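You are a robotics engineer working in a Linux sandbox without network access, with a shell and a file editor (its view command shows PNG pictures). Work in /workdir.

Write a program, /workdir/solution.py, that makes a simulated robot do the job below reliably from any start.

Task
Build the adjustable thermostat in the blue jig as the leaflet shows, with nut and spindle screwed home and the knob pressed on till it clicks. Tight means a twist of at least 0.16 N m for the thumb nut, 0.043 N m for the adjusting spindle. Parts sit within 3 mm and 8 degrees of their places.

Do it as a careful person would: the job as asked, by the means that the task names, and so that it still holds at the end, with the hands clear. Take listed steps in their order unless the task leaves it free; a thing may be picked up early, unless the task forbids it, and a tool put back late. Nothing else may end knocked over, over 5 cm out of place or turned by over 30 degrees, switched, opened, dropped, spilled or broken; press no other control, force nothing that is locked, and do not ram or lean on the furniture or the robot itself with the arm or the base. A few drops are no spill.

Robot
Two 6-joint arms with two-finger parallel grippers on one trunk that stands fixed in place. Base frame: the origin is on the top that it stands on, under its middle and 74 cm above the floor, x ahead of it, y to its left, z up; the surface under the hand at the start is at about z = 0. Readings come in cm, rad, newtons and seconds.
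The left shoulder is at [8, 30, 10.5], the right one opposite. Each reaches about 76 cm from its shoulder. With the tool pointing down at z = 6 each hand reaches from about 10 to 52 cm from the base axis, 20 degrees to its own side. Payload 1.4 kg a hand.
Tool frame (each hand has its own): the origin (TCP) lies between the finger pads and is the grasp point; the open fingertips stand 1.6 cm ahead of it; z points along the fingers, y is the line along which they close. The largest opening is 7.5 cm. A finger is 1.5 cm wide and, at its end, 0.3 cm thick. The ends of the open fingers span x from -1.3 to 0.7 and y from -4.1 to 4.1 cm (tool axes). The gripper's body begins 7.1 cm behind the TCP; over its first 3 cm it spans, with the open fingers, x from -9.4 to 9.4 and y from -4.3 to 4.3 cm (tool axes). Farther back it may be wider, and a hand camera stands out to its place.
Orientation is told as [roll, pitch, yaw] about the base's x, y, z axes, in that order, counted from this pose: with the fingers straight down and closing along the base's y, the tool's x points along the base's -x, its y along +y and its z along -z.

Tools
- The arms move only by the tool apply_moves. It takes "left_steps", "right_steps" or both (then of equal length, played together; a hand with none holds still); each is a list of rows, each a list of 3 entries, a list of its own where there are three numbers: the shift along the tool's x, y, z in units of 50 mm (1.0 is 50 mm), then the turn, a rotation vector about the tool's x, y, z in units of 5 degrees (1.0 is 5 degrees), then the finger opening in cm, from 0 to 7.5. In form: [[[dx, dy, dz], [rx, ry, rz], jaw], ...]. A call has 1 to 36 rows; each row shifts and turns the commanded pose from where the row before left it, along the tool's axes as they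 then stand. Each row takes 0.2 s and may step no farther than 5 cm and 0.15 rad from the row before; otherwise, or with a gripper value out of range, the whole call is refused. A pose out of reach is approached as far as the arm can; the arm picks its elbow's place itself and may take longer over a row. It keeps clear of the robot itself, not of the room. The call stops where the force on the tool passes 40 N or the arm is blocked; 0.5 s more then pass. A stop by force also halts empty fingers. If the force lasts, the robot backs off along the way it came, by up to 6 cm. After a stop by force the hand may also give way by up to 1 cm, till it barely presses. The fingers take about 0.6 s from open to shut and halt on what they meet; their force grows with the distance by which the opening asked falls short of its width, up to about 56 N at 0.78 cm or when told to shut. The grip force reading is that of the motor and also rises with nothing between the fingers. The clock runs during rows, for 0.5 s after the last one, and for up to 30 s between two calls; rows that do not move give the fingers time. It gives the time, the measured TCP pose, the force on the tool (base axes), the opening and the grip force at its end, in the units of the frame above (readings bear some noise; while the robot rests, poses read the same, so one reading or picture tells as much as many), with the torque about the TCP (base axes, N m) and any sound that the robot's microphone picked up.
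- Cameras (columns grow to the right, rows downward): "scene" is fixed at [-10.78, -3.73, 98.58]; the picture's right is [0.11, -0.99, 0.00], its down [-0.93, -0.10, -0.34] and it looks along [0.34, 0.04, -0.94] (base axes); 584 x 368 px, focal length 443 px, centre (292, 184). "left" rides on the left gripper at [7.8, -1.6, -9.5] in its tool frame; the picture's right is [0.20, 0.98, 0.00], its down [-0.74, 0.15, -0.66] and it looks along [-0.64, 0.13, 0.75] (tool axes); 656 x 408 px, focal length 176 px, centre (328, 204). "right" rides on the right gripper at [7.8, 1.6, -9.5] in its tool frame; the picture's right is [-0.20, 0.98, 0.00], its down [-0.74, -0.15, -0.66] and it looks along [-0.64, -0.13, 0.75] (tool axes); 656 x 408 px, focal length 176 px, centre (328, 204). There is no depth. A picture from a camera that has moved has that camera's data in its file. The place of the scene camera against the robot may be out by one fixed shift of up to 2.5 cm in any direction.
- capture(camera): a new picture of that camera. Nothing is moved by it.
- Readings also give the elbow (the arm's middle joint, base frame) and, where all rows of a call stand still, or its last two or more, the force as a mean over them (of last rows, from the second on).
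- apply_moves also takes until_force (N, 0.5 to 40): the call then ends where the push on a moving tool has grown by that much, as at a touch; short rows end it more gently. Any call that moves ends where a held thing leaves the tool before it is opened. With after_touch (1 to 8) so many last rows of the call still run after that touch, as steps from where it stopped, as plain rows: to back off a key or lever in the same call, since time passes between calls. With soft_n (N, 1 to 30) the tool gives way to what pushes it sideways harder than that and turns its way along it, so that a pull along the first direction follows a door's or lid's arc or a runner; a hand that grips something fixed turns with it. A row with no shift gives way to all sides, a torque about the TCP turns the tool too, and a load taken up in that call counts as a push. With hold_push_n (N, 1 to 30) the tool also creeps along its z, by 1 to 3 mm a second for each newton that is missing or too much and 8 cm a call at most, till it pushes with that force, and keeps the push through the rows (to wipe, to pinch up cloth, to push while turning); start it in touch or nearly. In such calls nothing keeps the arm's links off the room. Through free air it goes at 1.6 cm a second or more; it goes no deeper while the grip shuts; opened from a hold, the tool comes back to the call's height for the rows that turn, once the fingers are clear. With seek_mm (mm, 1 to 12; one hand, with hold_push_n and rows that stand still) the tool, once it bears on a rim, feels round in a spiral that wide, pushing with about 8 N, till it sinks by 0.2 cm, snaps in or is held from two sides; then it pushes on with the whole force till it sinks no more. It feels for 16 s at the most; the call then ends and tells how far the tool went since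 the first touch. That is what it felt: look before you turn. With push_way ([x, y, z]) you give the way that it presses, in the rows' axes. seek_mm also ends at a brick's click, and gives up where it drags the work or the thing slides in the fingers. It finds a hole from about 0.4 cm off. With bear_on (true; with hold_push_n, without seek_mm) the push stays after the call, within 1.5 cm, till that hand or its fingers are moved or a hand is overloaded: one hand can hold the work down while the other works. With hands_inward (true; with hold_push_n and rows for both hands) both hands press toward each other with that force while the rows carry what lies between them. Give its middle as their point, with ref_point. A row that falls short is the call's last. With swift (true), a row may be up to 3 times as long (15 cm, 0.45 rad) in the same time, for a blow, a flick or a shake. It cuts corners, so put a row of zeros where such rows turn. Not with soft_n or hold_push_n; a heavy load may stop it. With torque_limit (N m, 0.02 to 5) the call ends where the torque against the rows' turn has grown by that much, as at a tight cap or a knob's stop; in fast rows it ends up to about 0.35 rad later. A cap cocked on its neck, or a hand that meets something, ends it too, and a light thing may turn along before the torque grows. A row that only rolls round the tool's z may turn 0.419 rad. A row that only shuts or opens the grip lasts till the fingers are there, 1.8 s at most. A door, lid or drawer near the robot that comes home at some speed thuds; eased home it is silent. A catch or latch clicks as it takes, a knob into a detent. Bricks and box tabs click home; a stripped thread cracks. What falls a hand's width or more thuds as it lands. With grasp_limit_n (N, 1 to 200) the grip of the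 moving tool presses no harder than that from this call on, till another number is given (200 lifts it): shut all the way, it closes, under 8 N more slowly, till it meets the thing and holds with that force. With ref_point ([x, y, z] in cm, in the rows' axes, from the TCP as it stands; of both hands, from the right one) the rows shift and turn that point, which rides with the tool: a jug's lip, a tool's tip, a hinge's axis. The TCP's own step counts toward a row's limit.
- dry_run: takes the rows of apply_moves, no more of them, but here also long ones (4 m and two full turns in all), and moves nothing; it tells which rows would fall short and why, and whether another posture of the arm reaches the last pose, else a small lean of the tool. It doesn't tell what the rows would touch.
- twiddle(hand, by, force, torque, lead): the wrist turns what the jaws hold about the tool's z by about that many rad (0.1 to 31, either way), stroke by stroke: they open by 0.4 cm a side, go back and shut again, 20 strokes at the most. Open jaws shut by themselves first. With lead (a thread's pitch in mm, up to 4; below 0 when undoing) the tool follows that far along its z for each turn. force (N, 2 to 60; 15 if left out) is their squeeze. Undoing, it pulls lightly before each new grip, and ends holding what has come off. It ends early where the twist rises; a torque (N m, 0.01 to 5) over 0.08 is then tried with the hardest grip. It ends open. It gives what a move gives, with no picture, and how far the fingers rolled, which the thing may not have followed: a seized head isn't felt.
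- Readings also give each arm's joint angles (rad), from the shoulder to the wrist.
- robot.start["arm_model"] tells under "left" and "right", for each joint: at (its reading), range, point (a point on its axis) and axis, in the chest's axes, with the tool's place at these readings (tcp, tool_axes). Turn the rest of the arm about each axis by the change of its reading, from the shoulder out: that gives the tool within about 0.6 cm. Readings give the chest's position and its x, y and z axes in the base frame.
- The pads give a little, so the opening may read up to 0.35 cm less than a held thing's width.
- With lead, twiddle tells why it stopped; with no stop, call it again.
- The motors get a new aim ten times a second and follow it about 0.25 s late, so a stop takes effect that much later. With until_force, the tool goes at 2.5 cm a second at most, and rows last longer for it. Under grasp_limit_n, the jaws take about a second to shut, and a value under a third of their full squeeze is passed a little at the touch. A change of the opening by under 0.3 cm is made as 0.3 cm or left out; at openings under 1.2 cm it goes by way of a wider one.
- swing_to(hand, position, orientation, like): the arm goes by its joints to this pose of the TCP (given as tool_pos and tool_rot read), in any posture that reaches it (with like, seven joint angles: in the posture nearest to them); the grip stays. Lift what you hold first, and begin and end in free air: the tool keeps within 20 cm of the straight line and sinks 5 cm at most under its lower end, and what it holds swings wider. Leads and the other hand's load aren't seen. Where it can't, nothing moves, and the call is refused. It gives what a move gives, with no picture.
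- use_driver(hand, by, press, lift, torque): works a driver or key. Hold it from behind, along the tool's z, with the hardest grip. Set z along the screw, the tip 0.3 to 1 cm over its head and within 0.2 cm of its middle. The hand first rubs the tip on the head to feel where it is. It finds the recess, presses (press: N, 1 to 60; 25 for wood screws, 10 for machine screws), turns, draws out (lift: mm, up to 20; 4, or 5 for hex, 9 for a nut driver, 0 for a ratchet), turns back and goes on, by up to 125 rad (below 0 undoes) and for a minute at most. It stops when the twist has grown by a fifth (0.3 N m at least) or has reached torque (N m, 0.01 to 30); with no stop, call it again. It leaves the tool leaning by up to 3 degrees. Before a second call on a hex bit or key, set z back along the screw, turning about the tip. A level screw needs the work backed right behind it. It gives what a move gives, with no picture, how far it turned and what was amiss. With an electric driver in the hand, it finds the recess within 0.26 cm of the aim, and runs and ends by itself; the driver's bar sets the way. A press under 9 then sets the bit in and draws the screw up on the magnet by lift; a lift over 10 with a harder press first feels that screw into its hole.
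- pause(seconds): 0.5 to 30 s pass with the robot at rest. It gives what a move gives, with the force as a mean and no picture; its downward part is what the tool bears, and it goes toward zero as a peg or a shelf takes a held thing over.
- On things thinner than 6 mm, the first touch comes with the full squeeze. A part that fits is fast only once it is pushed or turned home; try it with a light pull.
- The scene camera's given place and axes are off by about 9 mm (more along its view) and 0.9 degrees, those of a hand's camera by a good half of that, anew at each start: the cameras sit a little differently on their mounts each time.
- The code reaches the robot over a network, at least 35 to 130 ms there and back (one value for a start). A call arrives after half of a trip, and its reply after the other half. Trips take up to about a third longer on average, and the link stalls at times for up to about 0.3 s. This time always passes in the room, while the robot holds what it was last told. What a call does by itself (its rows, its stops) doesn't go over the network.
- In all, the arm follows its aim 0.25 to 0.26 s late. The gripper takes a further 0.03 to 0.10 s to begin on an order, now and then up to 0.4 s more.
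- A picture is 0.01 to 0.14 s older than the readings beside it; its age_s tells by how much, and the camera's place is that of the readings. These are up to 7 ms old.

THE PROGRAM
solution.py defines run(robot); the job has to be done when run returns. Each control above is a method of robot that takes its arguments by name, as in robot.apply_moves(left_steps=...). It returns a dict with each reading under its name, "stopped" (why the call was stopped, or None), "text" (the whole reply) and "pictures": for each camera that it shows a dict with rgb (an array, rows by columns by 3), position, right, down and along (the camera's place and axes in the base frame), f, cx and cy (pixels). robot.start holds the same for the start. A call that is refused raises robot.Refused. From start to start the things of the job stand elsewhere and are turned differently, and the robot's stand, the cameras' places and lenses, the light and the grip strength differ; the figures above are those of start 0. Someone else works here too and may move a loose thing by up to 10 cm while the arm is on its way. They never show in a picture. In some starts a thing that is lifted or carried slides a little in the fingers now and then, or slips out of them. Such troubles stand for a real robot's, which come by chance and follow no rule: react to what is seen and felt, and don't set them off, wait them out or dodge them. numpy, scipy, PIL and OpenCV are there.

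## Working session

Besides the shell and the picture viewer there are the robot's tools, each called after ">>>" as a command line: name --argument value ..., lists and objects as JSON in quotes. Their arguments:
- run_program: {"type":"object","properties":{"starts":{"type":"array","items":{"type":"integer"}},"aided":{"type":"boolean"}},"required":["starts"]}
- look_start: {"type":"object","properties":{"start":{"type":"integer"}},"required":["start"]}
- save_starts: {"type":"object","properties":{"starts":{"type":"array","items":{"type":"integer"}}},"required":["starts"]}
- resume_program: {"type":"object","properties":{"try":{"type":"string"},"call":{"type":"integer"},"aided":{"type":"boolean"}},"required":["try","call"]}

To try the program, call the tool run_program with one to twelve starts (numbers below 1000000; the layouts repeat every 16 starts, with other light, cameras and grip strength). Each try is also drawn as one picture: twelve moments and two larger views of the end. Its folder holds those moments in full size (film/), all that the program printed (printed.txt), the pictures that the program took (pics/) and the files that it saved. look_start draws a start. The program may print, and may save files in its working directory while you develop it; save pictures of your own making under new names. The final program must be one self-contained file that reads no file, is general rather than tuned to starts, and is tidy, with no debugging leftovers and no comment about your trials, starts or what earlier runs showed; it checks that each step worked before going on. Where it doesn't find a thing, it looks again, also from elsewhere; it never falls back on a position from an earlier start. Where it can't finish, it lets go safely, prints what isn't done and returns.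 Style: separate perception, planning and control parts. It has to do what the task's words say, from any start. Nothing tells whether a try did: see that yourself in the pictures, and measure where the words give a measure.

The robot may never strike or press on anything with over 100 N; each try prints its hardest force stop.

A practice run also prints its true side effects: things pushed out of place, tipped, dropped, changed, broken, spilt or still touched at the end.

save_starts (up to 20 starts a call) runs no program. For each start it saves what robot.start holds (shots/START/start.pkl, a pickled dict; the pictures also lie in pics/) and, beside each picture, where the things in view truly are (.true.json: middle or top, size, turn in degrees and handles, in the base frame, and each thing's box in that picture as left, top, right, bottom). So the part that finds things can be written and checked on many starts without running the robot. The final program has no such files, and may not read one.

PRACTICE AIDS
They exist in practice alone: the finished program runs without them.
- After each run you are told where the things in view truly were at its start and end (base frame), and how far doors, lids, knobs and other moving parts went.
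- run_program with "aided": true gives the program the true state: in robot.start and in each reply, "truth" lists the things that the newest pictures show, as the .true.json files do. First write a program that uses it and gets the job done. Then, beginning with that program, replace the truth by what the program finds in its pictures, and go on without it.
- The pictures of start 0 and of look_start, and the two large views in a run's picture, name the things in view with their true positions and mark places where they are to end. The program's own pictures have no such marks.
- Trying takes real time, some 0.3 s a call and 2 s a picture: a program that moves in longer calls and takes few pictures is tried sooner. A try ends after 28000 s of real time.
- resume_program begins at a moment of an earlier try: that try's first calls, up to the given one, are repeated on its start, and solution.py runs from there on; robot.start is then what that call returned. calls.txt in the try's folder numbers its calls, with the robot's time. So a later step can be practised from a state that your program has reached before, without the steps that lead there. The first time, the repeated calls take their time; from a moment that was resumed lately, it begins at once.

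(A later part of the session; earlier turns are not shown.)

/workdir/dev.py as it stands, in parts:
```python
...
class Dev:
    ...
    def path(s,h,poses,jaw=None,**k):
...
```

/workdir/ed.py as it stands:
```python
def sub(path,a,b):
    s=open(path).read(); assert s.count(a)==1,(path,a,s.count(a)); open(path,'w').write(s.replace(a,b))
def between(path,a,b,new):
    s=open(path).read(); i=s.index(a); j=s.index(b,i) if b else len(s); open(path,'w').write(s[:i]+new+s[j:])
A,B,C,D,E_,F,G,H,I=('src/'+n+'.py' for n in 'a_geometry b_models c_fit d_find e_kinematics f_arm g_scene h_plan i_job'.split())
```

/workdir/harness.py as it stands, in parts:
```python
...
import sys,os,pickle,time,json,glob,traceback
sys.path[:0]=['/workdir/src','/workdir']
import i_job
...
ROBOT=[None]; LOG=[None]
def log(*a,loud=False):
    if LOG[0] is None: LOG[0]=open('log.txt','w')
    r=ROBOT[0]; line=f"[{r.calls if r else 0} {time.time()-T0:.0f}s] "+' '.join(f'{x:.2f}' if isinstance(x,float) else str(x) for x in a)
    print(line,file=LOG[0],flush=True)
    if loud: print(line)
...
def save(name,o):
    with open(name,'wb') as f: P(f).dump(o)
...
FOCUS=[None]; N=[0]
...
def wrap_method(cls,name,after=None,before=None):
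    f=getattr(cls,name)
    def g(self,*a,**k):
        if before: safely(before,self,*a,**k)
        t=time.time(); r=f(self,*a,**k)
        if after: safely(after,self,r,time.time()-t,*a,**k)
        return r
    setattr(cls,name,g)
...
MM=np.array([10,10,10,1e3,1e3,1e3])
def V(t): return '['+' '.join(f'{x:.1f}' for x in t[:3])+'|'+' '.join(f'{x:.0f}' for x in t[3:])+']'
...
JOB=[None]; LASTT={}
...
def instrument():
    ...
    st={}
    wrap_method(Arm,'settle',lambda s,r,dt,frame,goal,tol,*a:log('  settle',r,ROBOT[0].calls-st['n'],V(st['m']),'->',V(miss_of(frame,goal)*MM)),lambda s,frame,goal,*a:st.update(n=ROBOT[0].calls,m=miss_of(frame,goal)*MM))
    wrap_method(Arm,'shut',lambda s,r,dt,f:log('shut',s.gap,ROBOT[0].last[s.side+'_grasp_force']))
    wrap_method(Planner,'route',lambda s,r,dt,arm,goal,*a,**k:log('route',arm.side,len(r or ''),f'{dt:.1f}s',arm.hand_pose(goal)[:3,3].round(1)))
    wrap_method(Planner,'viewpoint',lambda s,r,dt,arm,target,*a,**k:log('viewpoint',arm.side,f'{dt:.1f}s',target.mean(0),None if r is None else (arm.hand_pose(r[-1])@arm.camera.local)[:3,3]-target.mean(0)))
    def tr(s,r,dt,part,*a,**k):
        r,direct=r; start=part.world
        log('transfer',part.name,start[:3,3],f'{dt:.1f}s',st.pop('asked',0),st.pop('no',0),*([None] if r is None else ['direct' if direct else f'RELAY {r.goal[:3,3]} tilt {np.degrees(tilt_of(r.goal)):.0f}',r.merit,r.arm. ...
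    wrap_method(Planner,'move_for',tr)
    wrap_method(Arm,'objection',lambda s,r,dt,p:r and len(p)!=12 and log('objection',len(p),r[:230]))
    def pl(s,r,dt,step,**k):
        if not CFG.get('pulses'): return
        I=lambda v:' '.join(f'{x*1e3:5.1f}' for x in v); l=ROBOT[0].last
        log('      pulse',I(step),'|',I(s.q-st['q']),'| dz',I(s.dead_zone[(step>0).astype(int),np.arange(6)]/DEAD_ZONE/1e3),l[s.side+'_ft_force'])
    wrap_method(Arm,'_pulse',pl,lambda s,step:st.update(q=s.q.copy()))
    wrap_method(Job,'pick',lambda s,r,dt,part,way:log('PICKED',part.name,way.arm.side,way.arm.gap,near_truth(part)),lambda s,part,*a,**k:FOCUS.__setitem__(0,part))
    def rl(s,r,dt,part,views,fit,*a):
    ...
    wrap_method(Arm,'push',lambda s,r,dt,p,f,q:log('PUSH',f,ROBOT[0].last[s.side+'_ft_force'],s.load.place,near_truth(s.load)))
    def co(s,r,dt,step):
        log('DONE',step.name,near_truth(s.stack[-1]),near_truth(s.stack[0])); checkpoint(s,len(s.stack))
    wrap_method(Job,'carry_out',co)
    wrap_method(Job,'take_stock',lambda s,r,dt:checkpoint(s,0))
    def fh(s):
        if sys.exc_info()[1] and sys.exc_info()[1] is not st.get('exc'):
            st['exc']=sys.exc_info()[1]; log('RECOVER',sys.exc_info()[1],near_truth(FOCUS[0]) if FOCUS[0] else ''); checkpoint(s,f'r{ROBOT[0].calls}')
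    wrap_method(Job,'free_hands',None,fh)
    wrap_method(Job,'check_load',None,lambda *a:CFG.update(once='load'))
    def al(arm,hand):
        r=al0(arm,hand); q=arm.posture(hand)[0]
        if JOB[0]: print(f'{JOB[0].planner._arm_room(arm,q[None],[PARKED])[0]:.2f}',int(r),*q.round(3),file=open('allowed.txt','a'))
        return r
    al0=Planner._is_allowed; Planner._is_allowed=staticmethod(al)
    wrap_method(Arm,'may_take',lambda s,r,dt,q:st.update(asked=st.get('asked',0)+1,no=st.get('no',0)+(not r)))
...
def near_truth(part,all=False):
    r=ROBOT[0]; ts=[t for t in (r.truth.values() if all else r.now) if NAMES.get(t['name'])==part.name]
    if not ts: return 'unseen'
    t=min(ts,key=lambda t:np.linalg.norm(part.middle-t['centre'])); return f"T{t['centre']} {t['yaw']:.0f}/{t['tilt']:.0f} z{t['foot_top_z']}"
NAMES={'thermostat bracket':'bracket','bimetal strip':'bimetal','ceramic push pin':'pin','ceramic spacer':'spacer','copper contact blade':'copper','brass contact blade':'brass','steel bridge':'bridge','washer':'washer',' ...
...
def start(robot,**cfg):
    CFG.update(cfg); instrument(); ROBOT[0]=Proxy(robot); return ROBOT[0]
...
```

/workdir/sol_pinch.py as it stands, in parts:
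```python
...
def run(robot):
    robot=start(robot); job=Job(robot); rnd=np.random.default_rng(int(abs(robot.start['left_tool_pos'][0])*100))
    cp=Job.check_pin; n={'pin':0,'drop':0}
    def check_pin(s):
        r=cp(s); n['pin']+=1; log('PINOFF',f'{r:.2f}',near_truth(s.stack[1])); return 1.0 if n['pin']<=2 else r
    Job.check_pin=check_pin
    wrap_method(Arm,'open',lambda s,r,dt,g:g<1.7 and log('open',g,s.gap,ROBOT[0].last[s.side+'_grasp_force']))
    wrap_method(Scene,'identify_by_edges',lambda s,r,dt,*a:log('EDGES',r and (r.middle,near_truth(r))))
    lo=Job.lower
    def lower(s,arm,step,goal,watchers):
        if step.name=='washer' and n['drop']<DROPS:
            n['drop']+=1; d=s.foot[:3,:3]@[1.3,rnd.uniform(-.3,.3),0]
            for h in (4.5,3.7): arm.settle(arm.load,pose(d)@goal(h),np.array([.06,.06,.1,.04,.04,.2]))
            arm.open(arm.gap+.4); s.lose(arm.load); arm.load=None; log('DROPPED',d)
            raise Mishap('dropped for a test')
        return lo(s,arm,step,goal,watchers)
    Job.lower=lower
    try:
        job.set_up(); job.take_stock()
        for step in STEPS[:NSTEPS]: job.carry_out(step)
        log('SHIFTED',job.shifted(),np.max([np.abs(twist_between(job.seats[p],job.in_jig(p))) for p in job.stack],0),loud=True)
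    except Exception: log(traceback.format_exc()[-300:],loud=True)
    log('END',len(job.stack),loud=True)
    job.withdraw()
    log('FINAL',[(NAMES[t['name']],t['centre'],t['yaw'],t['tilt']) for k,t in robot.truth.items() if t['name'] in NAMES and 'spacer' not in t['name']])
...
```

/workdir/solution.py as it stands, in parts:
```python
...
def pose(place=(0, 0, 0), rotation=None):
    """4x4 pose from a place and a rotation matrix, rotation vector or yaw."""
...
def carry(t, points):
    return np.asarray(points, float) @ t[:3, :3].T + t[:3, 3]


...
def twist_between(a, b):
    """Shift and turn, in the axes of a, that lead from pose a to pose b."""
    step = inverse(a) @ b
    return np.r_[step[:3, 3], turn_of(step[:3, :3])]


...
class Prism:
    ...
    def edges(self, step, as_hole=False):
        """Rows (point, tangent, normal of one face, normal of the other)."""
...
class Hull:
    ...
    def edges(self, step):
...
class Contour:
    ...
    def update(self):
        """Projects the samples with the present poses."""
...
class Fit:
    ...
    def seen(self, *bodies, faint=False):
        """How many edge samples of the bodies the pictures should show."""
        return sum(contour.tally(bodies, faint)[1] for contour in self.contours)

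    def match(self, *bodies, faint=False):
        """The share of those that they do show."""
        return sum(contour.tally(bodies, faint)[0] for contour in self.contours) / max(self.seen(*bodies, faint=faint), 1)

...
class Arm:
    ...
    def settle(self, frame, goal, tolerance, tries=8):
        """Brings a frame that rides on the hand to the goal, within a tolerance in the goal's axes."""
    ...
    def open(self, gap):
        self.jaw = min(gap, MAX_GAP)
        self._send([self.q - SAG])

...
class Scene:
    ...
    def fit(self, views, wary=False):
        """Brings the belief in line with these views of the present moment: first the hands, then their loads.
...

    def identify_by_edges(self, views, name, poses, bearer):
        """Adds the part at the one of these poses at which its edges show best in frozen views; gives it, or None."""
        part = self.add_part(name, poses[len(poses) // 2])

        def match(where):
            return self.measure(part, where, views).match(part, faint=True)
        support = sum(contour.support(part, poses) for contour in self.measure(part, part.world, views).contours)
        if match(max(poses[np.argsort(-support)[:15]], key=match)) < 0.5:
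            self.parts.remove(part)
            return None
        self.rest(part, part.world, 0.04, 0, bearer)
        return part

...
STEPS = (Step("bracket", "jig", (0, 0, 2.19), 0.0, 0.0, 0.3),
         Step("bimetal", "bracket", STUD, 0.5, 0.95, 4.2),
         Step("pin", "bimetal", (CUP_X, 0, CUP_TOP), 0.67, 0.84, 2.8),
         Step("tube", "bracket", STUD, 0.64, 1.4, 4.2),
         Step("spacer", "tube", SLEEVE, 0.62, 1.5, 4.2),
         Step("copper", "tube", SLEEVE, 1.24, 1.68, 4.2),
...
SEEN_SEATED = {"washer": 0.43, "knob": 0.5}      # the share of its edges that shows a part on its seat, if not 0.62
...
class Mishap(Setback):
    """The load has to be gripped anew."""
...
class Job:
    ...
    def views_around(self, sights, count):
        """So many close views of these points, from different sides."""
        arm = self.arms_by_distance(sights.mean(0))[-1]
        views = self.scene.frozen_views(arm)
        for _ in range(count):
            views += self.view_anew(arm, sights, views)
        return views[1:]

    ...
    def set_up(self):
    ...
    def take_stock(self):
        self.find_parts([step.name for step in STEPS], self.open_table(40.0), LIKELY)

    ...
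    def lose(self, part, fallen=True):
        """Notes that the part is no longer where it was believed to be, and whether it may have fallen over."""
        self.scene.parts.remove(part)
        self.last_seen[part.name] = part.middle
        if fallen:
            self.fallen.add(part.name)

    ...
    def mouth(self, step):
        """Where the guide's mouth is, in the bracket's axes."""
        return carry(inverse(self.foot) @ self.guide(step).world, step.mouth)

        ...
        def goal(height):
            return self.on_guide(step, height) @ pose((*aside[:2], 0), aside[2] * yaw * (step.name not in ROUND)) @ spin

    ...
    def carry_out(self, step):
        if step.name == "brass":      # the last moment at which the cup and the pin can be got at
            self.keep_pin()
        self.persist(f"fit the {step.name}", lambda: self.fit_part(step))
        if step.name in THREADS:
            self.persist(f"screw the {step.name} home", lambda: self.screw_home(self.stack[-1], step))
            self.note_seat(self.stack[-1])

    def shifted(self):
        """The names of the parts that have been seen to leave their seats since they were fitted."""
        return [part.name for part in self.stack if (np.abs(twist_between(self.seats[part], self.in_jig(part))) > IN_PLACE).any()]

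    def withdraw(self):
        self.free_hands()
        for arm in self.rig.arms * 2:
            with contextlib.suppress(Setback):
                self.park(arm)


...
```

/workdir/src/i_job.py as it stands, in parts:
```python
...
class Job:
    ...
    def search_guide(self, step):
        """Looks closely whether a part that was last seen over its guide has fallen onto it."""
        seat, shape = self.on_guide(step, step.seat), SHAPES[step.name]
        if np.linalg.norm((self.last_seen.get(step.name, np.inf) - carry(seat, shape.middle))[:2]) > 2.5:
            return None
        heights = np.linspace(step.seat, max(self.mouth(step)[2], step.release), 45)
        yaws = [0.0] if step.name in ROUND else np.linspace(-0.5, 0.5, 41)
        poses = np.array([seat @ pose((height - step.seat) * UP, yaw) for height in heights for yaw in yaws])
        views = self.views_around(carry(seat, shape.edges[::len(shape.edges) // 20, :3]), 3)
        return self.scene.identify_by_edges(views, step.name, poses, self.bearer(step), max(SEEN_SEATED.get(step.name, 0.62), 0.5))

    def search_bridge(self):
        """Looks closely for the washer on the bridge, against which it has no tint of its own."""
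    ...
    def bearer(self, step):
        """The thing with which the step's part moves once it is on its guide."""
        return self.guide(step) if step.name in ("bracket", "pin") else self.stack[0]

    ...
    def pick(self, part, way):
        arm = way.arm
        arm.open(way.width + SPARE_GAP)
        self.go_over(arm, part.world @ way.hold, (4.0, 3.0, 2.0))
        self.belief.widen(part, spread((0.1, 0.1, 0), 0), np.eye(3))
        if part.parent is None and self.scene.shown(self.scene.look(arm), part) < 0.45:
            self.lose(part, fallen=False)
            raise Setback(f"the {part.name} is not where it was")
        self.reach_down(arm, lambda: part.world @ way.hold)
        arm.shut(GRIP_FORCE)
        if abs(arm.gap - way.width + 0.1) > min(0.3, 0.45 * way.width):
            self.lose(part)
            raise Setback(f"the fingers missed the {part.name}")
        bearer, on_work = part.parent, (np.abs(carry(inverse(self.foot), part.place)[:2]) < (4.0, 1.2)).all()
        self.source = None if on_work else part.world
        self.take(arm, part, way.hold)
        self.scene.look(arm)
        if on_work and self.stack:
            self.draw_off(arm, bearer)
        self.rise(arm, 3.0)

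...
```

```bash
cd /workdir && cat > e_tmp.py <<'EOF'
from ed import *
sub(I,'''        views = self.views_around(carry(seat, shape.edges[::len(shape.edges) // 20, :3]), 3)
        return self.scene.identify_by_edges(views, step.name, poses, self.bearer(step), max(SEEN_SEATED.get(step.name, 0.62), 0.5))
''','''        views = self.views_around(carry(seat, shape.edges[::len(shape.edges) // 20, :3]), 3)
        enough = max(SEEN_SEATED.get(step.name, 0.62), 0.5)
        return self.scene.identify_by_edges(views, step.name, poses, self.bearer(step), enough)
''')
EOF
./py e_tmp.py; cat > sol_drop.py <<'EOF'
import sys; sys.path.insert(0,'/workdir')
from harness import *
def hooks(rnd,drops,repicks):
    st={}
    def ibe(s,r,dt,views,name,poses,*a):
        log('EDGES',name,f'{st["m"]:.2f}',r and V(twist_between(poses[0],r.world)*MM),[(t['centre'],t['yaw'],t['tilt']) for t in ROBOT[0].now if NAMES.get(t['name'])==name and np.hypot(*(t['centre']-poses[0][:3,3])[:2])<8])
        for v in views: v.__dict__.pop('tints',None); v.__dict__.pop('ridges',None)
        save(f'dbg/{N[0]:04d}edges.pkl',(s,views,name,poses,r))
    wrap_method(Scene,'identify_by_edges',ibe)
    wrap_method(Scene,'measure',lambda s,fit,dt,part,*a:st.update(m=fit.match(part,faint=True)))
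    wrap_method(Job,'draw_off',lambda s,*a:st.pop('off'),lambda s,*a:st.update(off=s))
    wrap_method(Job,'free_hands',None,lambda s:st.pop('off',0))
    wrap_method(Scene,'look',lambda s,fit,dt,*a,**k:'off' in st and log('DRAWOFF',f"{fit.match(*st['off'].stack,faint=True):.2f}/{fit.seen(*st['off'].stack,faint=True)}",near_truth(st['off'].stack[0]),near_truth(FOCUS[0])))
    lo,ia=Job.lower,Job.is_askew
    def lower(s,arm,step,goal,watchers):
        k=STEPS.index(step)
        if k in drops:
            drops.remove(k); h=rnd.choice([s.mouth(step)[2]+.16,step.clear+.3,step.clear+.8]); d=np.r_[rnd.normal(0,.04,2),0]
            arm.settle(arm.load,pose(d)@goal(h),np.array([.04,.04,.1,.04,.04,.03]))
            arm.open(arm.gap+.4); s.lose(arm.load); arm.load=None; log('DROPPED',step.name,h,d)
            raise Mishap('test')
        return lo(s,arm,step,goal,watchers)
    def is_askew(s,part,step):
        return ia(s,part,step) or STEPS.index(step) in repicks
    def done(s,*a):
        if len(s.stack) in repicks: repicks.remove(len(s.stack))
    wrap_method(Planner,'move_for',None,lambda s,part,*a:part.parent and st.update(n=st.get('n',0)+1))
    wrap_method(Job,'pick',None,lambda s,part,way:part.parent and done(s))
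    wrap_method(Planner,'move_for',lambda s,r,dt,part,*a:part.parent and not r[0] and done(JOB[0]))
    Job.lower,Job.is_askew=lower,is_askew
    i_job.print=lambda *a:log('SAY',*a)
def run(robot):
    robot=start(robot); job=Job(robot); rnd=np.random.default_rng(int(abs(robot.start['left_tool_pos'][0]*robot.start['right_tool_pos'][2])*100))
    drops=[k for k in range(15) if rnd.random()<.6]; repicks=[k for k in (1,4,5,8,9,10,10,13) if rnd.random()<.3]; repicks=list(set(repicks)); log('PLAN',drops,repicks,loud=True)
    hooks(rnd,drops,repicks)
    try:
        job.set_up(); job.take_stock()
        for step in STEPS: job.carry_out(step)
        log('SHIFTED',job.shifted(),loud=True)
    except Exception: log(traceback.format_exc()[-200:],loud=True)
    log('END',len(job.stack),loud=True)
    job.withdraw()
EOF
cp sol_drop.py solution.py
```

```text
(no output)
```

>>> run_program --starts '[87,74,80,77]' --aided true

```text
start 87: the program ran to its end; ended at 3049 s after 3642 calls; force stops 0; side effects: none; picture: runs/050_start87/film.png
truly, at the start (base frame, cm): thermostat bracket middle [11.8, 5.9, 2.1], turned -4.0 degrees; bimetal strip middle [19.5, 20.5, 1.8], turned -84.0 degrees; ceramic push pin middle [37.0, 1.1, 0.7], turned -6.0 degrees; square ceramic tube middle [33.6, 14.5, 1.0], turned -137.0 degrees; ceramic spacer middle [20.5, -14.6, 2.7], turned -90.0 degrees; copper contact blade middle [23.2, 19.8, 1.6], turned -91.0 degrees; ceramic spacer middle [29.3, -22.0, 1.9], turned -92.0 degrees; brass contact blade middle [28.6, 21.5, 1.4], turned -90.0 degrees; ceramic spacer middle [23.7, -18.7, 1.9], turned -119.0 degrees; steel bridge middle [34.2, 22.0, 1.8], turned -86.0 degrees; washer middle [30.6, -16.8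, 1.7], turned -107.0 degrees; red stop ring middle [25.3, -23.4, 2.6], turned -90.0 degrees; thumb nut middle [40.6, -19.8, 0.6], turned -171.0 degrees; adjusting spindle middle [16.5, -24.5, 0.9], turned 51.0 degrees; black knob middle [19.8, -32.4, 0.9], turned -50.0 degrees; stiff-lead thermostat middle [32.6, -41.2, 4.7], turned -84.0 degrees
truly, at the end (base frame, cm): thermostat bracket middle [22.5, 1.0, 4.0], turned -90.0 degrees; bimetal strip middle [22.4, 1.3, 2.8], turned -90.0 degrees; ceramic push pin middle [22.5, -1.0, 3.2], turned 97.0 degrees; square ceramic tube middle [22.5, 3.1, 3.6], turned -90.0 degrees; ceramic spacer middle [22.5, 3.1, 2.9], turned -46.0 degrees; copper contact blade middle [22.3, 2.9, 4.5], turned -89.0 degrees; ceramic spacer middle [29.3, -22.0, 1.9], turned -92.0 degrees; brass contact blade middle [28.6, 21.5, 1.4], turned -90.0 degrees; ceramic spacer middle [22.5, 3.1, 3.5], turned -165.0 degrees; steel bridge middle [34.2, 22.0, 1.8], turned -86.0 degrees; washer middle [30.6, -16.8, 1.7], turned -107.0 degrees; red stop ring middle [25.3, -23.4, 2.6], turned -90.0 degrees; thumb nut middle [40.6, -19.8, 0.6], turned -171.0 degrees; adjusting spindle middle [16.5, -24.5, 0.9], turned 51.0 degrees; black knob middle [19.8, -32.4, 0.9], turned -50.0 degrees; stiff-lead thermostat middle [32.6, -41.2, 4.7], turned -84.0 degrees
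[0 0s] PLAN [0, 2, 4, 5, 6, 8, 9, 11, 14] [8, 10]
[3639 2220s] 73, in fit_part
    part = self.locate(step)
  File "/workdir/src/i_job.py", line 273, in locate
    raise Failure(f"the {name} is nowhere to be seen")
i_job.Failure: the copper is nowhere to be seen

[3639 2220s] END 5

start 74: the program ran to its end; ended at 1362 s after 1147 calls; force stops 0; side effects: none; picture: runs/050_start74/film.png
truly, at the start (base frame, cm): thermostat bracket middle [19.0, -8.1, 2.1], turned 37.0 degrees; bimetal strip middle [25.4, 20.8, 1.8], turned -90.0 degrees; ceramic push pin middle [32.1, 8.8, 0.7], turned 169.0 degrees; square ceramic tube middle [45.7, -11.3, 1.0], turned 134.0 degrees; ceramic spacer middle [25.5, -14.6, 2.7], turned -90.0 degrees; copper contact blade middle [28.8, 20.9, 1.6], turned -91.0 degrees; ceramic spacer middle [35.0, -19.3, 1.9], turned -84.0 degrees; brass contact blade middle [33.5, 21.1, 1.4], turned -94.0 degrees; ceramic spacer middle [25.5, -19.0, 2.7], turned -89.0 degrees; steel bridge middle [38.3, 21.5, 1.8], turned -99.0 degrees; washer middle [31.4, -15.5, 1.7], turned -96.0 degrees; red stop ring middle [30.3, -23.4, 2.6], turned -90.0 degrees; thumb nut middle [35.4, 12.8, 0.6], turned 50.0 degrees; adjusting spindle middle [46.5, 5.2, 0.9], turned -80.0 degrees; black knob middle [36.0, -7.5, 0.9], turned 116.0 degrees; stiff-lead thermostat middle [37.6, -41.2, 4.7], turned -84.0 degrees
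truly, at the end (base frame, cm): thermostat bracket middle [27.5, 1.0, 4.0], turned -90.0 degrees; bimetal strip middle [27.3, 1.4, 4.2], turned -98.0 degrees; square ceramic tube middle [45.7, -11.3, 1.0], turned 134.0 degrees; ceramic spacer middle [25.5, -14.6, 2.7], turned -90.0 degrees; copper contact blade middle [28.8, 20.9, 1.6], turned -91.0 degrees; ceramic spacer middle [35.0, -19.3, 1.9], turned -84.0 degrees; brass contact blade middle [33.5, 21.1, 1.4], turned -94.0 degrees; ceramic spacer middle [25.5, -19.0, 2.7], turned -89.0 degrees; steel bridge middle [38.3, 21.5, 1.8], turned -99.0 degrees; washer middle [31.4, -15.5, 1.7], turned -96.0 degrees; red stop ring middle [30.3, -23.4, 2.6], turned -90.0 degrees; thumb nut middle [35.4, 12.8, 0.6], turned 50.0 degrees; adjusting spindle middle [46.5, 5.2, 0.9], turned -80.0 degrees; black knob middle [36.0, -7.5, 0.9], turned 116.0 degrees; stiff-lead thermostat middle [37.6, -41.2, 4.7], turned -84.0 degrees; stiff-lead thermostat middle [31.4, -41.1, 4.7], turned -77.0 degrees
[0 0s] PLAN [1, 2, 9, 10, 13, 14] [9, 10, 13]
[1144 909s] 3, in fit_part
    part = self.locate(step)
  File "/workdir/src/i_job.py", line 273, in locate
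    raise Failure(f"the {name} is nowhere to be seen")
i_job.Failure: the bimetal is nowhere to be seen

[1144 909s] END 1

start 80: the program ran to its end; ended at 1405 s after 1442 calls; force stops 0; side effects: none; picture: runs/050_start80/film.png
truly, at the start (base frame, cm): thermostat bracket middle [39.5, 21.9, 2.1], turned 18.0 degrees; bimetal strip middle [25.4, 30.6, 1.8], turned -95.0 degrees; ceramic push pin middle [41.7, 2.5, 0.7], turned 40.0 degrees; square ceramic tube middle [16.6, -17.5, 1.0], turned -41.0 degrees; copper contact blade middle [30.6, 30.4, 1.6], turned -86.0 degrees; ceramic spacer middle [25.5, -8.9, 2.7], turned -93.0 degrees; brass contact blade middle [35.0, 31.1, 1.4], turned -91.0 degrees; ceramic spacer middle [25.5, -13.4, 2.7], turned -90.0 degrees; steel bridge middle [39.8, 31.7, 1.8], turned -88.0 degrees; washer middle [34.1, -5.9, 1.7], turned -85.0 degrees; red stop ring middle [30.3, -13.4, 2.6], turned -90.0 degrees; thumb nut middle [30.7, 19.0, 0.6], turned -135.0 degrees; adjusting spindle middle [37.9, 6.4, 0.9], turned 70.0 degrees; black knob middle [15.3, -11.0, 0.9], turned -88.0 degrees; stiff-lead thermostat middle [37.6, -31.2, 4.7], turned -84.0 degrees; stiff-lead thermostat middle [37.6, -37.3, 4.7], turned -103.0 degrees
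truly, at the end (base frame, cm): thermostat bracket middle [27.5, 11.0, 4.0], turned -91.0 degrees; bimetal strip middle [31.0, 11.2, 1.4], turned -127.0 degrees; ceramic push pin middle [41.7, 2.5, 0.7], turned 40.0 degrees; ceramic spacer middle [31.2, -9.3, 1.9], turned -90.0 degrees; copper contact blade middle [30.6, 30.4, 1.6], turned -86.0 degrees; ceramic spacer middle [25.5, -8.9, 2.7], turned -93.0 degrees; brass contact blade middle [35.0, 31.1, 1.4], turned -91.0 degrees; ceramic spacer middle [25.5, -13.4, 2.7], turned -90.0 degrees; steel bridge middle [39.8, 31.7, 1.8], turned -88.0 degrees; red stop ring middle [30.3, -13.4, 2.6], turned -90.0 degrees; thumb nut middle [30.7, 19.0, 0.6], turned -135.0 degrees; adjusting spindle middle [37.9, 6.4, 0.9], turned 70.0 degrees; thermostat leaflet middle [57.0, 19.5, 13.3], turned -93.0 degrees; stiff-lead thermostat middle [37.6, -31.2, 4.7], turned -84.0 degrees; stiff-lead thermostat middle [37.6, -37.3, 4.7], turned -103.0 degrees; stiff-lead thermostat middle [31.4, -31.1, 4.7], turned -77.0 degrees
[0 0s] PLAN [0, 1, 2, 4, 6, 8, 10, 11, 12, 14] [8, 1, 4, 5]
[1439 973s] 3, in fit_part
    part = self.locate(step)
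  File "/workdir/src/i_job.py", line 273, in locate
    raise Failure(f"the {name} is nowhere to be seen")
i_job.Failure: the bimetal is nowhere to be seen

[1439 973s] END 1

start 77: the program ran to its end; ended at 2375 s after 3353 calls; force stops 0; side effects: none; picture: runs/050_start77/film.png
truly, at the start (base frame, cm): thermostat bracket middle [10.0, -4.6, 2.1], turned -2.0 degrees; bimetal strip middle [20.4, 25.8, 1.8], turned -90.0 degrees; ceramic push pin middle [34.7, 11.5, 0.7], turned -55.0 degrees; square ceramic tube middle [37.3, -21.4, 1.0], turned -70.0 degrees; ceramic spacer middle [30.4, -12.6, 1.9], turned -93.0 degrees; copper contact blade middle [25.5, 26.0, 1.6], turned -90.0 degrees; ceramic spacer middle [25.2, -13.1, 1.9], turned -89.0 degrees; brass contact blade middle [29.2, 26.5, 1.4], turned -94.0 degrees; ceramic spacer middle [20.5, -18.4, 2.7], turned -90.0 degrees; steel bridge middle [33.6, 26.0, 1.8], turned -90.0 degrees; washer middle [25.3, -9.6, 2.5], turned -90.0 degrees; red stop ring middle [25.3, -18.4, 2.6], turned -90.0 degrees; thumb nut middle [32.5, -28.0, 0.6], turned -27.0 degrees; adjusting spindle middle [16.1, 8.4, 0.9], turned 73.0 degrees; black knob middle [9.1, -13.4, 0.9], turned 29.0 degrees; stiff-lead thermostat middle [32.6, -36.2, 4.7], turned -84.0 degrees
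truly, at the end (base frame, cm): thermostat bracket middle [22.5, 6.0, 4.0], turned -90.0 degrees; bimetal strip middle [22.5, 6.3, 2.8], turned -91.0 degrees; ceramic push pin middle [22.4, 4.0, 3.2], turned 79.0 degrees; square ceramic tube middle [22.5, 8.1, 3.6], turned 0.0 degrees; ceramic spacer middle [30.4, -12.6, 1.9], turned -93.0 degrees; copper contact blade middle [22.5, 7.8, 4.4], turned -91.0 degrees; ceramic spacer middle [22.5, 8.1, 2.9], turned 140.0 degrees; brass contact blade middle [29.2, 26.5, 1.4], turned -94.0 degrees; ceramic spacer middle [20.5, -18.4, 2.7], turned -90.0 degrees; steel bridge middle [33.6, 26.0, 1.8], turned -90.0 degrees; washer middle [25.3, -9.6, 2.5], turned -90.0 degrees; red stop ring middle [25.3, -18.4, 2.6], turned -90.0 degrees; thumb nut middle [32.5, -28.0, 0.6], turned -27.0 degrees; adjusting spindle middle [16.1, 8.4, 0.9], turned 73.0 degrees; black knob middle [9.1, -13.4, 0.9], turned 29.0 degrees; stiff-lead thermostat middle [32.6, -36.2, 4.7], turned -84.0 degrees
[0 0s] PLAN [0, 1, 2, 3, 4, 5, 6, 7, 8, 9, 10, 11, 12, 13, 14] [1, 10, 9]
[3350 1674s] 73, in fit_part
    part = self.locate(step)
  File "/workdir/src/i_job.py", line 273, in locate
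    raise Failure(f"the {name} is nowhere to be seen")
i_job.Failure: the copper is nowhere to be seen

[3350 1674s] END 5
```

```bash
cd /workdir; for r in runs/050_*; do echo "== $r"; grep "DROPPED\|EDGES\|SAY\|DRAWOFF\|DONE\|HOOKERR" $r/log.txt | grep -v ": test" | cut -c1-150 | sed 's/DONE \([a-z]*\).*/DONE \1/' | awk '!/EDGES/{n=0} /EDGES/{n++} n<3'; done
```

```text
== runs/050_start74
[408 269s] DONE bracket
[658 351s] DROPPED bimetal 4.36 [-0.05 -0.03  0.  ]
[686 378s] EDGES bimetal 0.31 None [([27.3, 1.4, 4.2], -98.0, 34)]
[752 485s] EDGES bimetal 0.36 None [([27.3, 1.4, 4.2], -98.0, 34)]
== runs/050_start77
[452 304s] DROPPED bracket 0.45 [ 0.02 -0.04  0.  ]
[480 333s] EDGES bracket 0.74 [-0.2 -0.5 -0.0|2 -5 502] [([22.5, 6.0, 4.0], -90.0, 0)]
[712 372s] DONE bracket
[1017 455s] DROPPED bimetal 5.00 [0.   0.01 0.  ]
[1043 481s] EDGES bimetal 0.86 [0.1 0.1 0.2|16 -3 482] [([22.4, 6.3, 2.8], -91.0, 0)]
[1466 562s] DRAWOFF 0.79/324 T[22.5, 6.0, 4.0] -90/0 z[1.9, 6.1] T[22.4, 6.3, 2.8] -91/0 z[2.4, 3.1]
[1469 565s] DRAWOFF 0.54/312 T[22.4, 6.1, 4.3] -90/1 z[2.2, 6.4] T[22.4, 6.3, 3.1] -90/1 z[2.7, 3.5]
[1473 568s] DRAWOFF 0.51/283 T[22.4, 6.1, 4.9] -90/1 z[2.8, 7.1] T[22.4, 6.3, 3.7] -91/1 z[3.3, 4.1]
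[1475 571s] SAY Trying again to fit the bimetal: the bimetal does not come off by itself.
[1642 607s] DONE bimetal
[1775 691s] DROPPED pin 1.39 [0.02 0.03 0.  ]
[1803 713s] EDGES pin 0.88 [-0.2 -0.1 -0.3|-2 4 0] [([22.4, 4.0, 3.2], 78.0, 0)]
[1863 745s] DONE pin
[1997 813s] DROPPED tube 4.50 [0.03 0.04 0.  ]
[2023 839s] EDGES tube 0.82 [-0.3 0.2 0.4|8 2 570] [([22.5, 8.1, 3.6], 4.0, 0)]
[2174 869s] DONE tube
[2373 951s] DROPPED spacer 4.50 [-0.06 -0.02  0.  ]
[2401 977s] EDGES spacer 0.84 [-0.3 0.3 0.5|1 -2 -0] [([22.5, 8.1, 2.9], 140.0, 0)]
[2547 1007s] DONE spacer
[2896 1106s] DROPPED copper 5.00 [ 0.01 -0.11  0.  ]
[2921 1130s] EDGES copper 0.34 None [([22.5, 7.8, 4.4], -91.0, 31)]
[2988 1230s] EDGES copper 0.38 None [([22.5, 7.8, 4.4], -91.0, 31)]
== runs/050_start80
[256 234s] DROPPED bracket 0.60 [ 0.08 -0.02  0.  ]
[281 259s] EDGES bracket 0.83 [-0.1 0.0 -0.1|-5 -2 491] [([27.5, 11.0, 4.0], -91.0, 0)]
[435 285s] DONE bracket
[993 393s] DROPPED bimetal 5.00 [-0.03  0.03  0.  ]
[1020 417s] EDGES bimetal 0.20 None [([31.0, 11.2, 1.4], -127.0, 145)]
[1078 512s] EDGES bimetal 0.21 None [([31.0, 11.2, 1.4], -127.0, 145)]
== runs/050_start87
[354 222s] SAY Trying again to fit the bracket: the bracket is not where it was.
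[618 320s] DROPPED bracket 0.45 [ 0.01 -0.    0.  ]
[648 350s] EDGES bracket 0.83 [-0.6 0.3 -0.2|-1 -3 501] [([22.5, 1.0, 4.0], -90.0, 0)]
[936 388s] DONE bracket
[1521 516s] DONE bimetal
[1669 596s] DROPPED pin 3.10 [0.01 0.02 0.  ]
[1698 623s] EDGES pin 0.86 [0.0 -0.2 -0.2|3 14 -0] [([22.6, -1.0, 3.2], 97.0, 0)]
[1767 658s] DONE pin
[1918 747s] DONE tube
[2089 822s] DROPPED spacer 5.00 [-0.06  0.05  0.  ]
[2118 850s] EDGES spacer 0.36 None [([22.4, 3.2, 4.5], -49.0, 34)]
[2178 905s] EDGES spacer 0.35 None [([22.4, 3.2, 4.5], -49.0, 34)]
[2784 1407s] SAY Trying again to fit the spacer: the spacer sits askew.
[2804 1424s] EDGES spacer 0.80 [-0.1 0.1 6.5|-2 -1 0] [([22.5, 3.1, 2.9], -46.0, 0), ([22.4, 3.2, 3.5], -164.0, 0)]
[2839 1446s] DRAWOFF 0.79/364 T[22.5, 1.0, 4.0] -90/0 z[1.9, 6.1] T[22.4, 3.2, 3.5] -164/0 z[3.2, 3.8]
[2841 1448s] DRAWOFF 0.76/361 T[22.5, 1.0, 4.0] -90/0 z[1.9, 6.1] T[22.4, 3.2, 3.8] -164/0 z[3.5, 4.1]
[2843 1449s] DRAWOFF 0.78/321 T[22.5, 1.0, 4.0] -90/0 z[1.9, 6.1] T[22.4, 3.2, 4.5] -164/1 z[4.1, 4.8]
[2846 1453s] DRAWOFF 0.83/306 T[22.5, 1.0, 4.0] -90/0 z[1.9, 6.1] T[22.4, 3.2, 4.8] -164/2 z[4.4, 5.1]
[2849 1456s] DRAWOFF 0.82/276 T[22.5, 1.0, 4.0] -90/0 z[1.9, 6.1] T[22.4, 3.2, 5.3] -165/2 z[5.0, 5.6]
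[2852 1459s] DRAWOFF 0.81/244 T[22.5, 1.0, 4.0] -90/0 z[1.9, 6.1] T[22.4, 3.2, 5.9] -165/1 z[5.5, 6.2]
[2854 1461s] DRAWOFF 0.83/257 T[22.5, 1.0, 4.0] -90/0 z[1.9, 6.1] T[22.4, 3.2, 6.4] -164/1 z[6.1, 6.7]
[2857 1463s] DRAWOFF 0.83/266 T[22.5, 1.0, 4.0] -90/0 z[1.9, 6.1] T[22.4, 3.2, 6.9] -164/1 z[6.6, 7.2]
[2904 1511s] DONE spacer
[3180 1616s] DROPPED copper 5.00 [-0.02 -0.01  0.  ]
[3206 1642s] EDGES copper 0.44 None [([22.3, 2.9, 4.5], -89.0, 38)]
[3267 1740s] EDGES copper 0.31 None [([22.3, 2.9, 4.5], -89.0, 38)]
```

```bash
cd /workdir && sed -n '/^def draped/,$p' src/d_find.py | head -190; grep -n "^def \|^class " src/d_find.py
```

```text
def draped(shape, where, things):
    """The pose in which a part that is laid there comes to rest on the table and the things."""
    for freedom in (0.3, 0.2, 0.1, 0.03, 0.0):
        points, middle = carry(where, shape.edges[::2, :3]), carry(where, shape.edges[:, :3].mean(0))
        rises = np.c_[np.ones(len(points)), np.cross(points - middle, UP)[:, :2]]
        lift, *tilt = linprog([1, 0, 0], -rises, points[:, 2] - heights_under(points, things),
                              bounds=[(None, None)] + 2 * [(-freedom, freedom)]).x
        where = pose(middle + lift * UP, (*tilt, 0)) @ pose(-middle) @ where
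    return where


class Stencil:
    """Points on a part at rest over the origin and around it, the way they face, and the part's tints."""
    INNER = 24

    def __init__(self, name, attitude):
        shape, step, random = SHAPES[name], 0.05, np.random.default_rng(0)
        rest = pose(rotation=ATTITUDES[attitude])
        rest = rest if attitude == "upright" else draped(shape, rest, [])
        corners = carry(rest, shape.edges[:, :3])
        low, high = corners.min(0), corners.max(0)
        places = np.stack(np.meshgrid(*(np.arange(low[k] - 1, high[k] + 1, step) for k in (0, 1))), -1)
        eye = np.array([0, 0, 500.0])
        rays = unit(at_level(places, 0.0).reshape(-1, 3) - eye)
        distance, _, piece = first_hits([Frame(rest, None, shape)], eye, rays)
        solid = np.isfinite(distance).reshape(places.shape[:2])
        depth, gap = (cv2.distanceTransform(np.uint8(mask), cv2.DIST_L2, 5).ravel() * step for mask in (solid, ~solid))
        inner = np.r_[depth.argmax(), random.choice(np.flatnonzero(depth > min(0.1, 0.6 * depth.max())), self.INNER - 1)]
        outer = random.choice(np.flatnonzero((gap > 0.35) & (gap < 0.6)), 20)
        tops = eye + rays[inner] * distance[inner, None]
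        origin = np.r_[tops[0, :2], 0.0]
        self.rest, self.probes = pose(-origin) @ rest, 1
        self.points = np.vstack([tops, at_level(places.reshape(-1, 2)[outer], np.median(tops[:, 2]))]) - origin
        self.facing = np.tile(UP, (len(self.points), 1))
        self.tints = np.array([TINT_OF.get(shape.pieces[k].paint, BLACK) for k in piece[np.r_[inner, 20 * [inner[0]]]]])
        if name == "knob":
            self._use_upright_faces(*shape.box[1, 1:], attitude == "lying")

    def _use_upright_faces(self, radius, length, lying):
        """For a glossy round part, whose upper faces shine like the table."""
        count, inner = np.arange(len(self.points)), np.arange(len(self.points))[:, None] < self.INNER
        outward = np.c_[np.cos(2.4 * count), np.sin(2.4 * count), 0 * count]
        if lying:
            points, facing = 0.6 * radius * outward + np.outer(count % 2 * length, UP), np.outer(count % 2 * 2 - 1, UP)
        else:
            points, facing = radius * outward + np.outer(0.5 + count % 3 / 4, UP), outward
        self.points = np.where(inner, carry(self.rest, points), (radius + 0.6) * outward)
        self.facing, self.probes = np.where(inner, facing @ self.rest[:3, :3].T, unit(outward + UP)), 5

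    def contrast(self, stills, poses, stride=1):
        """How much more the part's tints show in it than around it, with the stencil at each of these poses."""
        points, facing = carry_all(poses, self.points[::stride]), self.facing[::stride] @ np.swapaxes(poses[:, :3, :3], 1, 2)
        shown, seen = tints_at(stills, points, self.tints[::stride], facing)
        inner, outer = (((shown * seen)[:, some].sum(1) + guess) / (seen[:, some].sum(1) + 1)
                        for some, guess in ((slice(self.INNER // stride), 0.2), (slice(self.INNER // stride, None), 0.2)))
        return inner - outer


stencil = functools.cache(Stencil)


def resting_places(area, fixtures, shape, props):
    """Points of the area on the table, on the fixtures' ledges, and wherever the props may hold a part up."""
    shifts = CELL * np.array([(0, 0), (0.5, 0), (0, 0.5), (0.5, 0.5)][:4 if shape.radius < 2 else 1])
    layers = [(area & ~footprint(fixtures), 0.0)]
    for fixture in fixtures:
        for level in LEVELS[fixture.name]:
            ledge = footprint([fixture])
            if level == PEG_SEAT:
                pegs = carry(fixture.world, at_level(np.array(BOARD_PEGS), 0.0))[:, :2]
                ledge &= np.linalg.norm(CELLS[:, :, None] - pegs, axis=-1).min(-1) < 1.4
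            layers.append((area & ledge, level))
    heights = heights_under(at_level(CELLS, 0.0).reshape(-1, 3), props).reshape(area.shape)
    for level in np.arange(0.8, heights.max(), 0.8):
        layers.append((area & (heights < level + 0.4) & grown(heights > level - 0.4, shape.radius), level))
    return np.vstack([at_level(CELLS[mask] + shift, level) for mask, level in layers for shift in shifts])


def likely_poses(stills, name, attitude, places, count=20):
    """The poses at which the part's tints show in it and not around it, best first."""
    pattern = stencil(name, attitude)
    probes = slice(pattern.probes)
    shown = tints_at(stills, places[:, None] + pattern.points[probes], pattern.tints[probes], pattern.facing[probes])[0].max(1)
    places = places[np.argsort(-shown)[:min((shown > 0.08).sum(), 2000 * pattern.probes)]]
    period = 2 * np.pi if attitude == "lying" else np.pi / 12 if name in ROUND else np.pi / 2 if name == "tube" else 2 * np.pi
    yaws = np.arange(0, period - 0.01, np.pi / 12)
    place, yaw = np.indices((len(places), len(yaws))).reshape(2, -1)
    poses = np.array([pose(rotation=angle) for angle in yaws])[yaw]
    poses[:, :3, 3], yaws = places[place], yaws[yaw]
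    for stride, keep in ((4, 1500), (1, 500)):
        contrast = pattern.contrast(stills, poses, stride)
        best = np.argsort(-contrast)[:min(keep, (contrast > 0.08).sum())]
        poses, yaws = poses[best], yaws[best]
    found = []
    while len(poses) and len(found) < count:
        found.append(poses[0] @ pattern.rest)
        apart = np.abs(poses[:, :3, 3] - poses[0, :3, 3]) > [0.8, 0.8, 0.1]
        distinct = apart.any(1) | (np.abs(wrap(yaws - yaws[0], period)) > 0.6)
        poses, yaws = poses[distinct], yaws[distinct]
    return found


def appraise(stills, name, attitude, where, others, bearing, fallen):
    """Fits a part near this pose to the stills that show it best; edges and tints make up the score."""
    belief, pattern, (sink, lean), level = Belief(), stencil(name, attitude), BEARINGS[bearing], bearing == "level"
    part = belief.reset(Frame(where, None, SHAPES[name], name), spread(0.0, 0.0))
    belief.widen(part, spread((0.33, 0.33, sink), (lean, lean, 0.12)), np.eye(3))
    laid, inner = where @ inverse(pattern.rest), slice(pattern.INNER)
    sharpness = np.array([np.minimum(still.sample(carry(laid, pattern.points[inner]), pattern.facing[inner])[1], 12).mean()
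                          for still in stills])
    views = [copy.copy(stills[k]) for k in np.argsort(-sharpness)[:4] if sharpness[k] > 0.55 * sharpness.max()]
    if not views:
        return Guess(0.0, where, level)
    for view in views:
        view.camera = belief.reset(Frame(view.camera.world), spread(0.05, 0.003))
    fit = Fit(belief, [(view, [part]) for view in views], others)
    edges = min(fit.match(part) / CLARITY.get(name, 1.0), 1.0) * fit.seen(part) / (fit.seen(part) + 4)
    tints = min(pattern.contrast(stills, (part.world @ inverse(pattern.rest))[None])[0], 0.85)
    found, due = sum(contour.tally_mark(part) for contour in fit.contours) if fallen and name in MARKS else (0, 0)
    return Guess(edges + 0.5 * tints + 0.5 * (found - 0.5 * due) / (due + 12), part.world, level)


def is_alike(name, first, second):
    """Whether the part looks the same at both poses."""
    step, middle = inverse(first) @ second, SHAPES[name].middle
    turned = tilt_of(step) if name in (*ROUND, "tube") else np.linalg.norm(turn_of(step[:3, :3]))
    return np.linalg.norm(carry(step, middle) - middle) < 0.6 and (turned < 0.4 or turned > 2.7 and name in REVERSIBLE)


def rise_between(shape, first, second):
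    """How much higher or lower a part's corners are at one pose than at the other, at most."""
    return np.abs((first - second)[2] @ np.c_[shape.edges[::4, :3], np.ones(len(shape.edges[::4]))].T).max()


def settled(guess, shape, props):
    """The guess, laid flat if it all but lies on the table; else it counts less the more it floats or is sunk in."""
    flat, points = draped(shape, guess.where, []), carry(guess.where, shape.edges[:, :3])
    if rise_between(shape, flat, guess.where) < 0.3:
        return Guess(guess.score - 0.03, flat, True)
    gap = min(points[:, 2].min(), *(prop.shape.distance(carry(inverse(prop.world), points), 1.0).min() for prop in props))
    return guess._replace(score=guess.score - 0.05 - 0.4 * abs(gap))


def guesses_at(stills, name, attitude, where, others, props):
    """What becomes of a likely pose when it is fitted: lodged among the props, tipped off a rail, or level."""
    shape, fitted = SHAPES[name], functools.partial(appraise, stills, name, attitude, others=others, fallen=bool(props))
    lodged = draped(shape, where, props) if props else where
    if rise_between(shape, lodged, where) > 0.15:
        return [settled(fitted(start, bearing="lodged"), shape, props) for start in (where, lodged)]
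    if abs((where @ inverse(stencil(name, attitude).rest))[2, 3] - RAIL_TOP) > 0.01:
        return [fitted(where, bearing="level")]
    tipped = fitted(where, bearing="tipped")
    if rise_between(shape, tipped.where, where) > 0.6:
        return [tipped]
    level = pose((*tipped.where[:2, 3], where[2, 3]), turn(yaw_of(tipped.where @ inverse(where)) * UP) @ where[:3, :3])
    return [fitted(level, bearing="level")._replace(score=tipped.score)]


def guess_part(stills, name, places, others, props):
    """The distinct poses that a part may have, best first; if there are props, it has fallen among them."""
    guesses = []
    for attitude in attitudes_of(name, bool(props)):
        for rank, where in enumerate(likely_poses(stills, name, attitude, places)):
            if rank > 5 and max(guess.score for guess in guesses) > SURE:
                break
            guesses += guesses_at(stills, name, attitude, where, others, props)
    guesses.sort(key=lambda guess: -guess.score)
    return [guess for k, guess in enumerate(guesses) if not any(is_alike(name, guess.where, g.where) for g in guesses[:k])]
12:def at_level(places, level):
16:def box_sum(layer, size):
22:def distances_to(mask):
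26:def grown(mask, by):
30:def around(point, radius):
34:def at_cells(layer, points):
40:def footprint(things):
48:class Still(View):
84:def tints_at(stills, points, tints=slice(None), facing=UP):
95:def covered(stills, level):
106:def find_fixtures(stills):
123:def find_leaflets(stills):
153:def find_strangers(stills, things):
173:def attitudes_of(name, fallen):
177:def attitude_of(name, where):
182:def heights_under(points, things):
189:def grounded(shape, where):
194:def draped(shape, where, things):
205:class Stencil:
255:def resting_places(area, fixtures, shape, props):
272:def likely_poses(stills, name, attitude, places, count=20):
296:def appraise(stills, name, attitude, where, others, bearing, fallen):
316:def is_alike(name, first, second):
323:def rise_between(shape, first, second):
328:def settled(guess, shape, props):
337:def guesses_at(stills, name, attitude, where, others, props):
352:def guess_part(stills, name, places, others, props):
```

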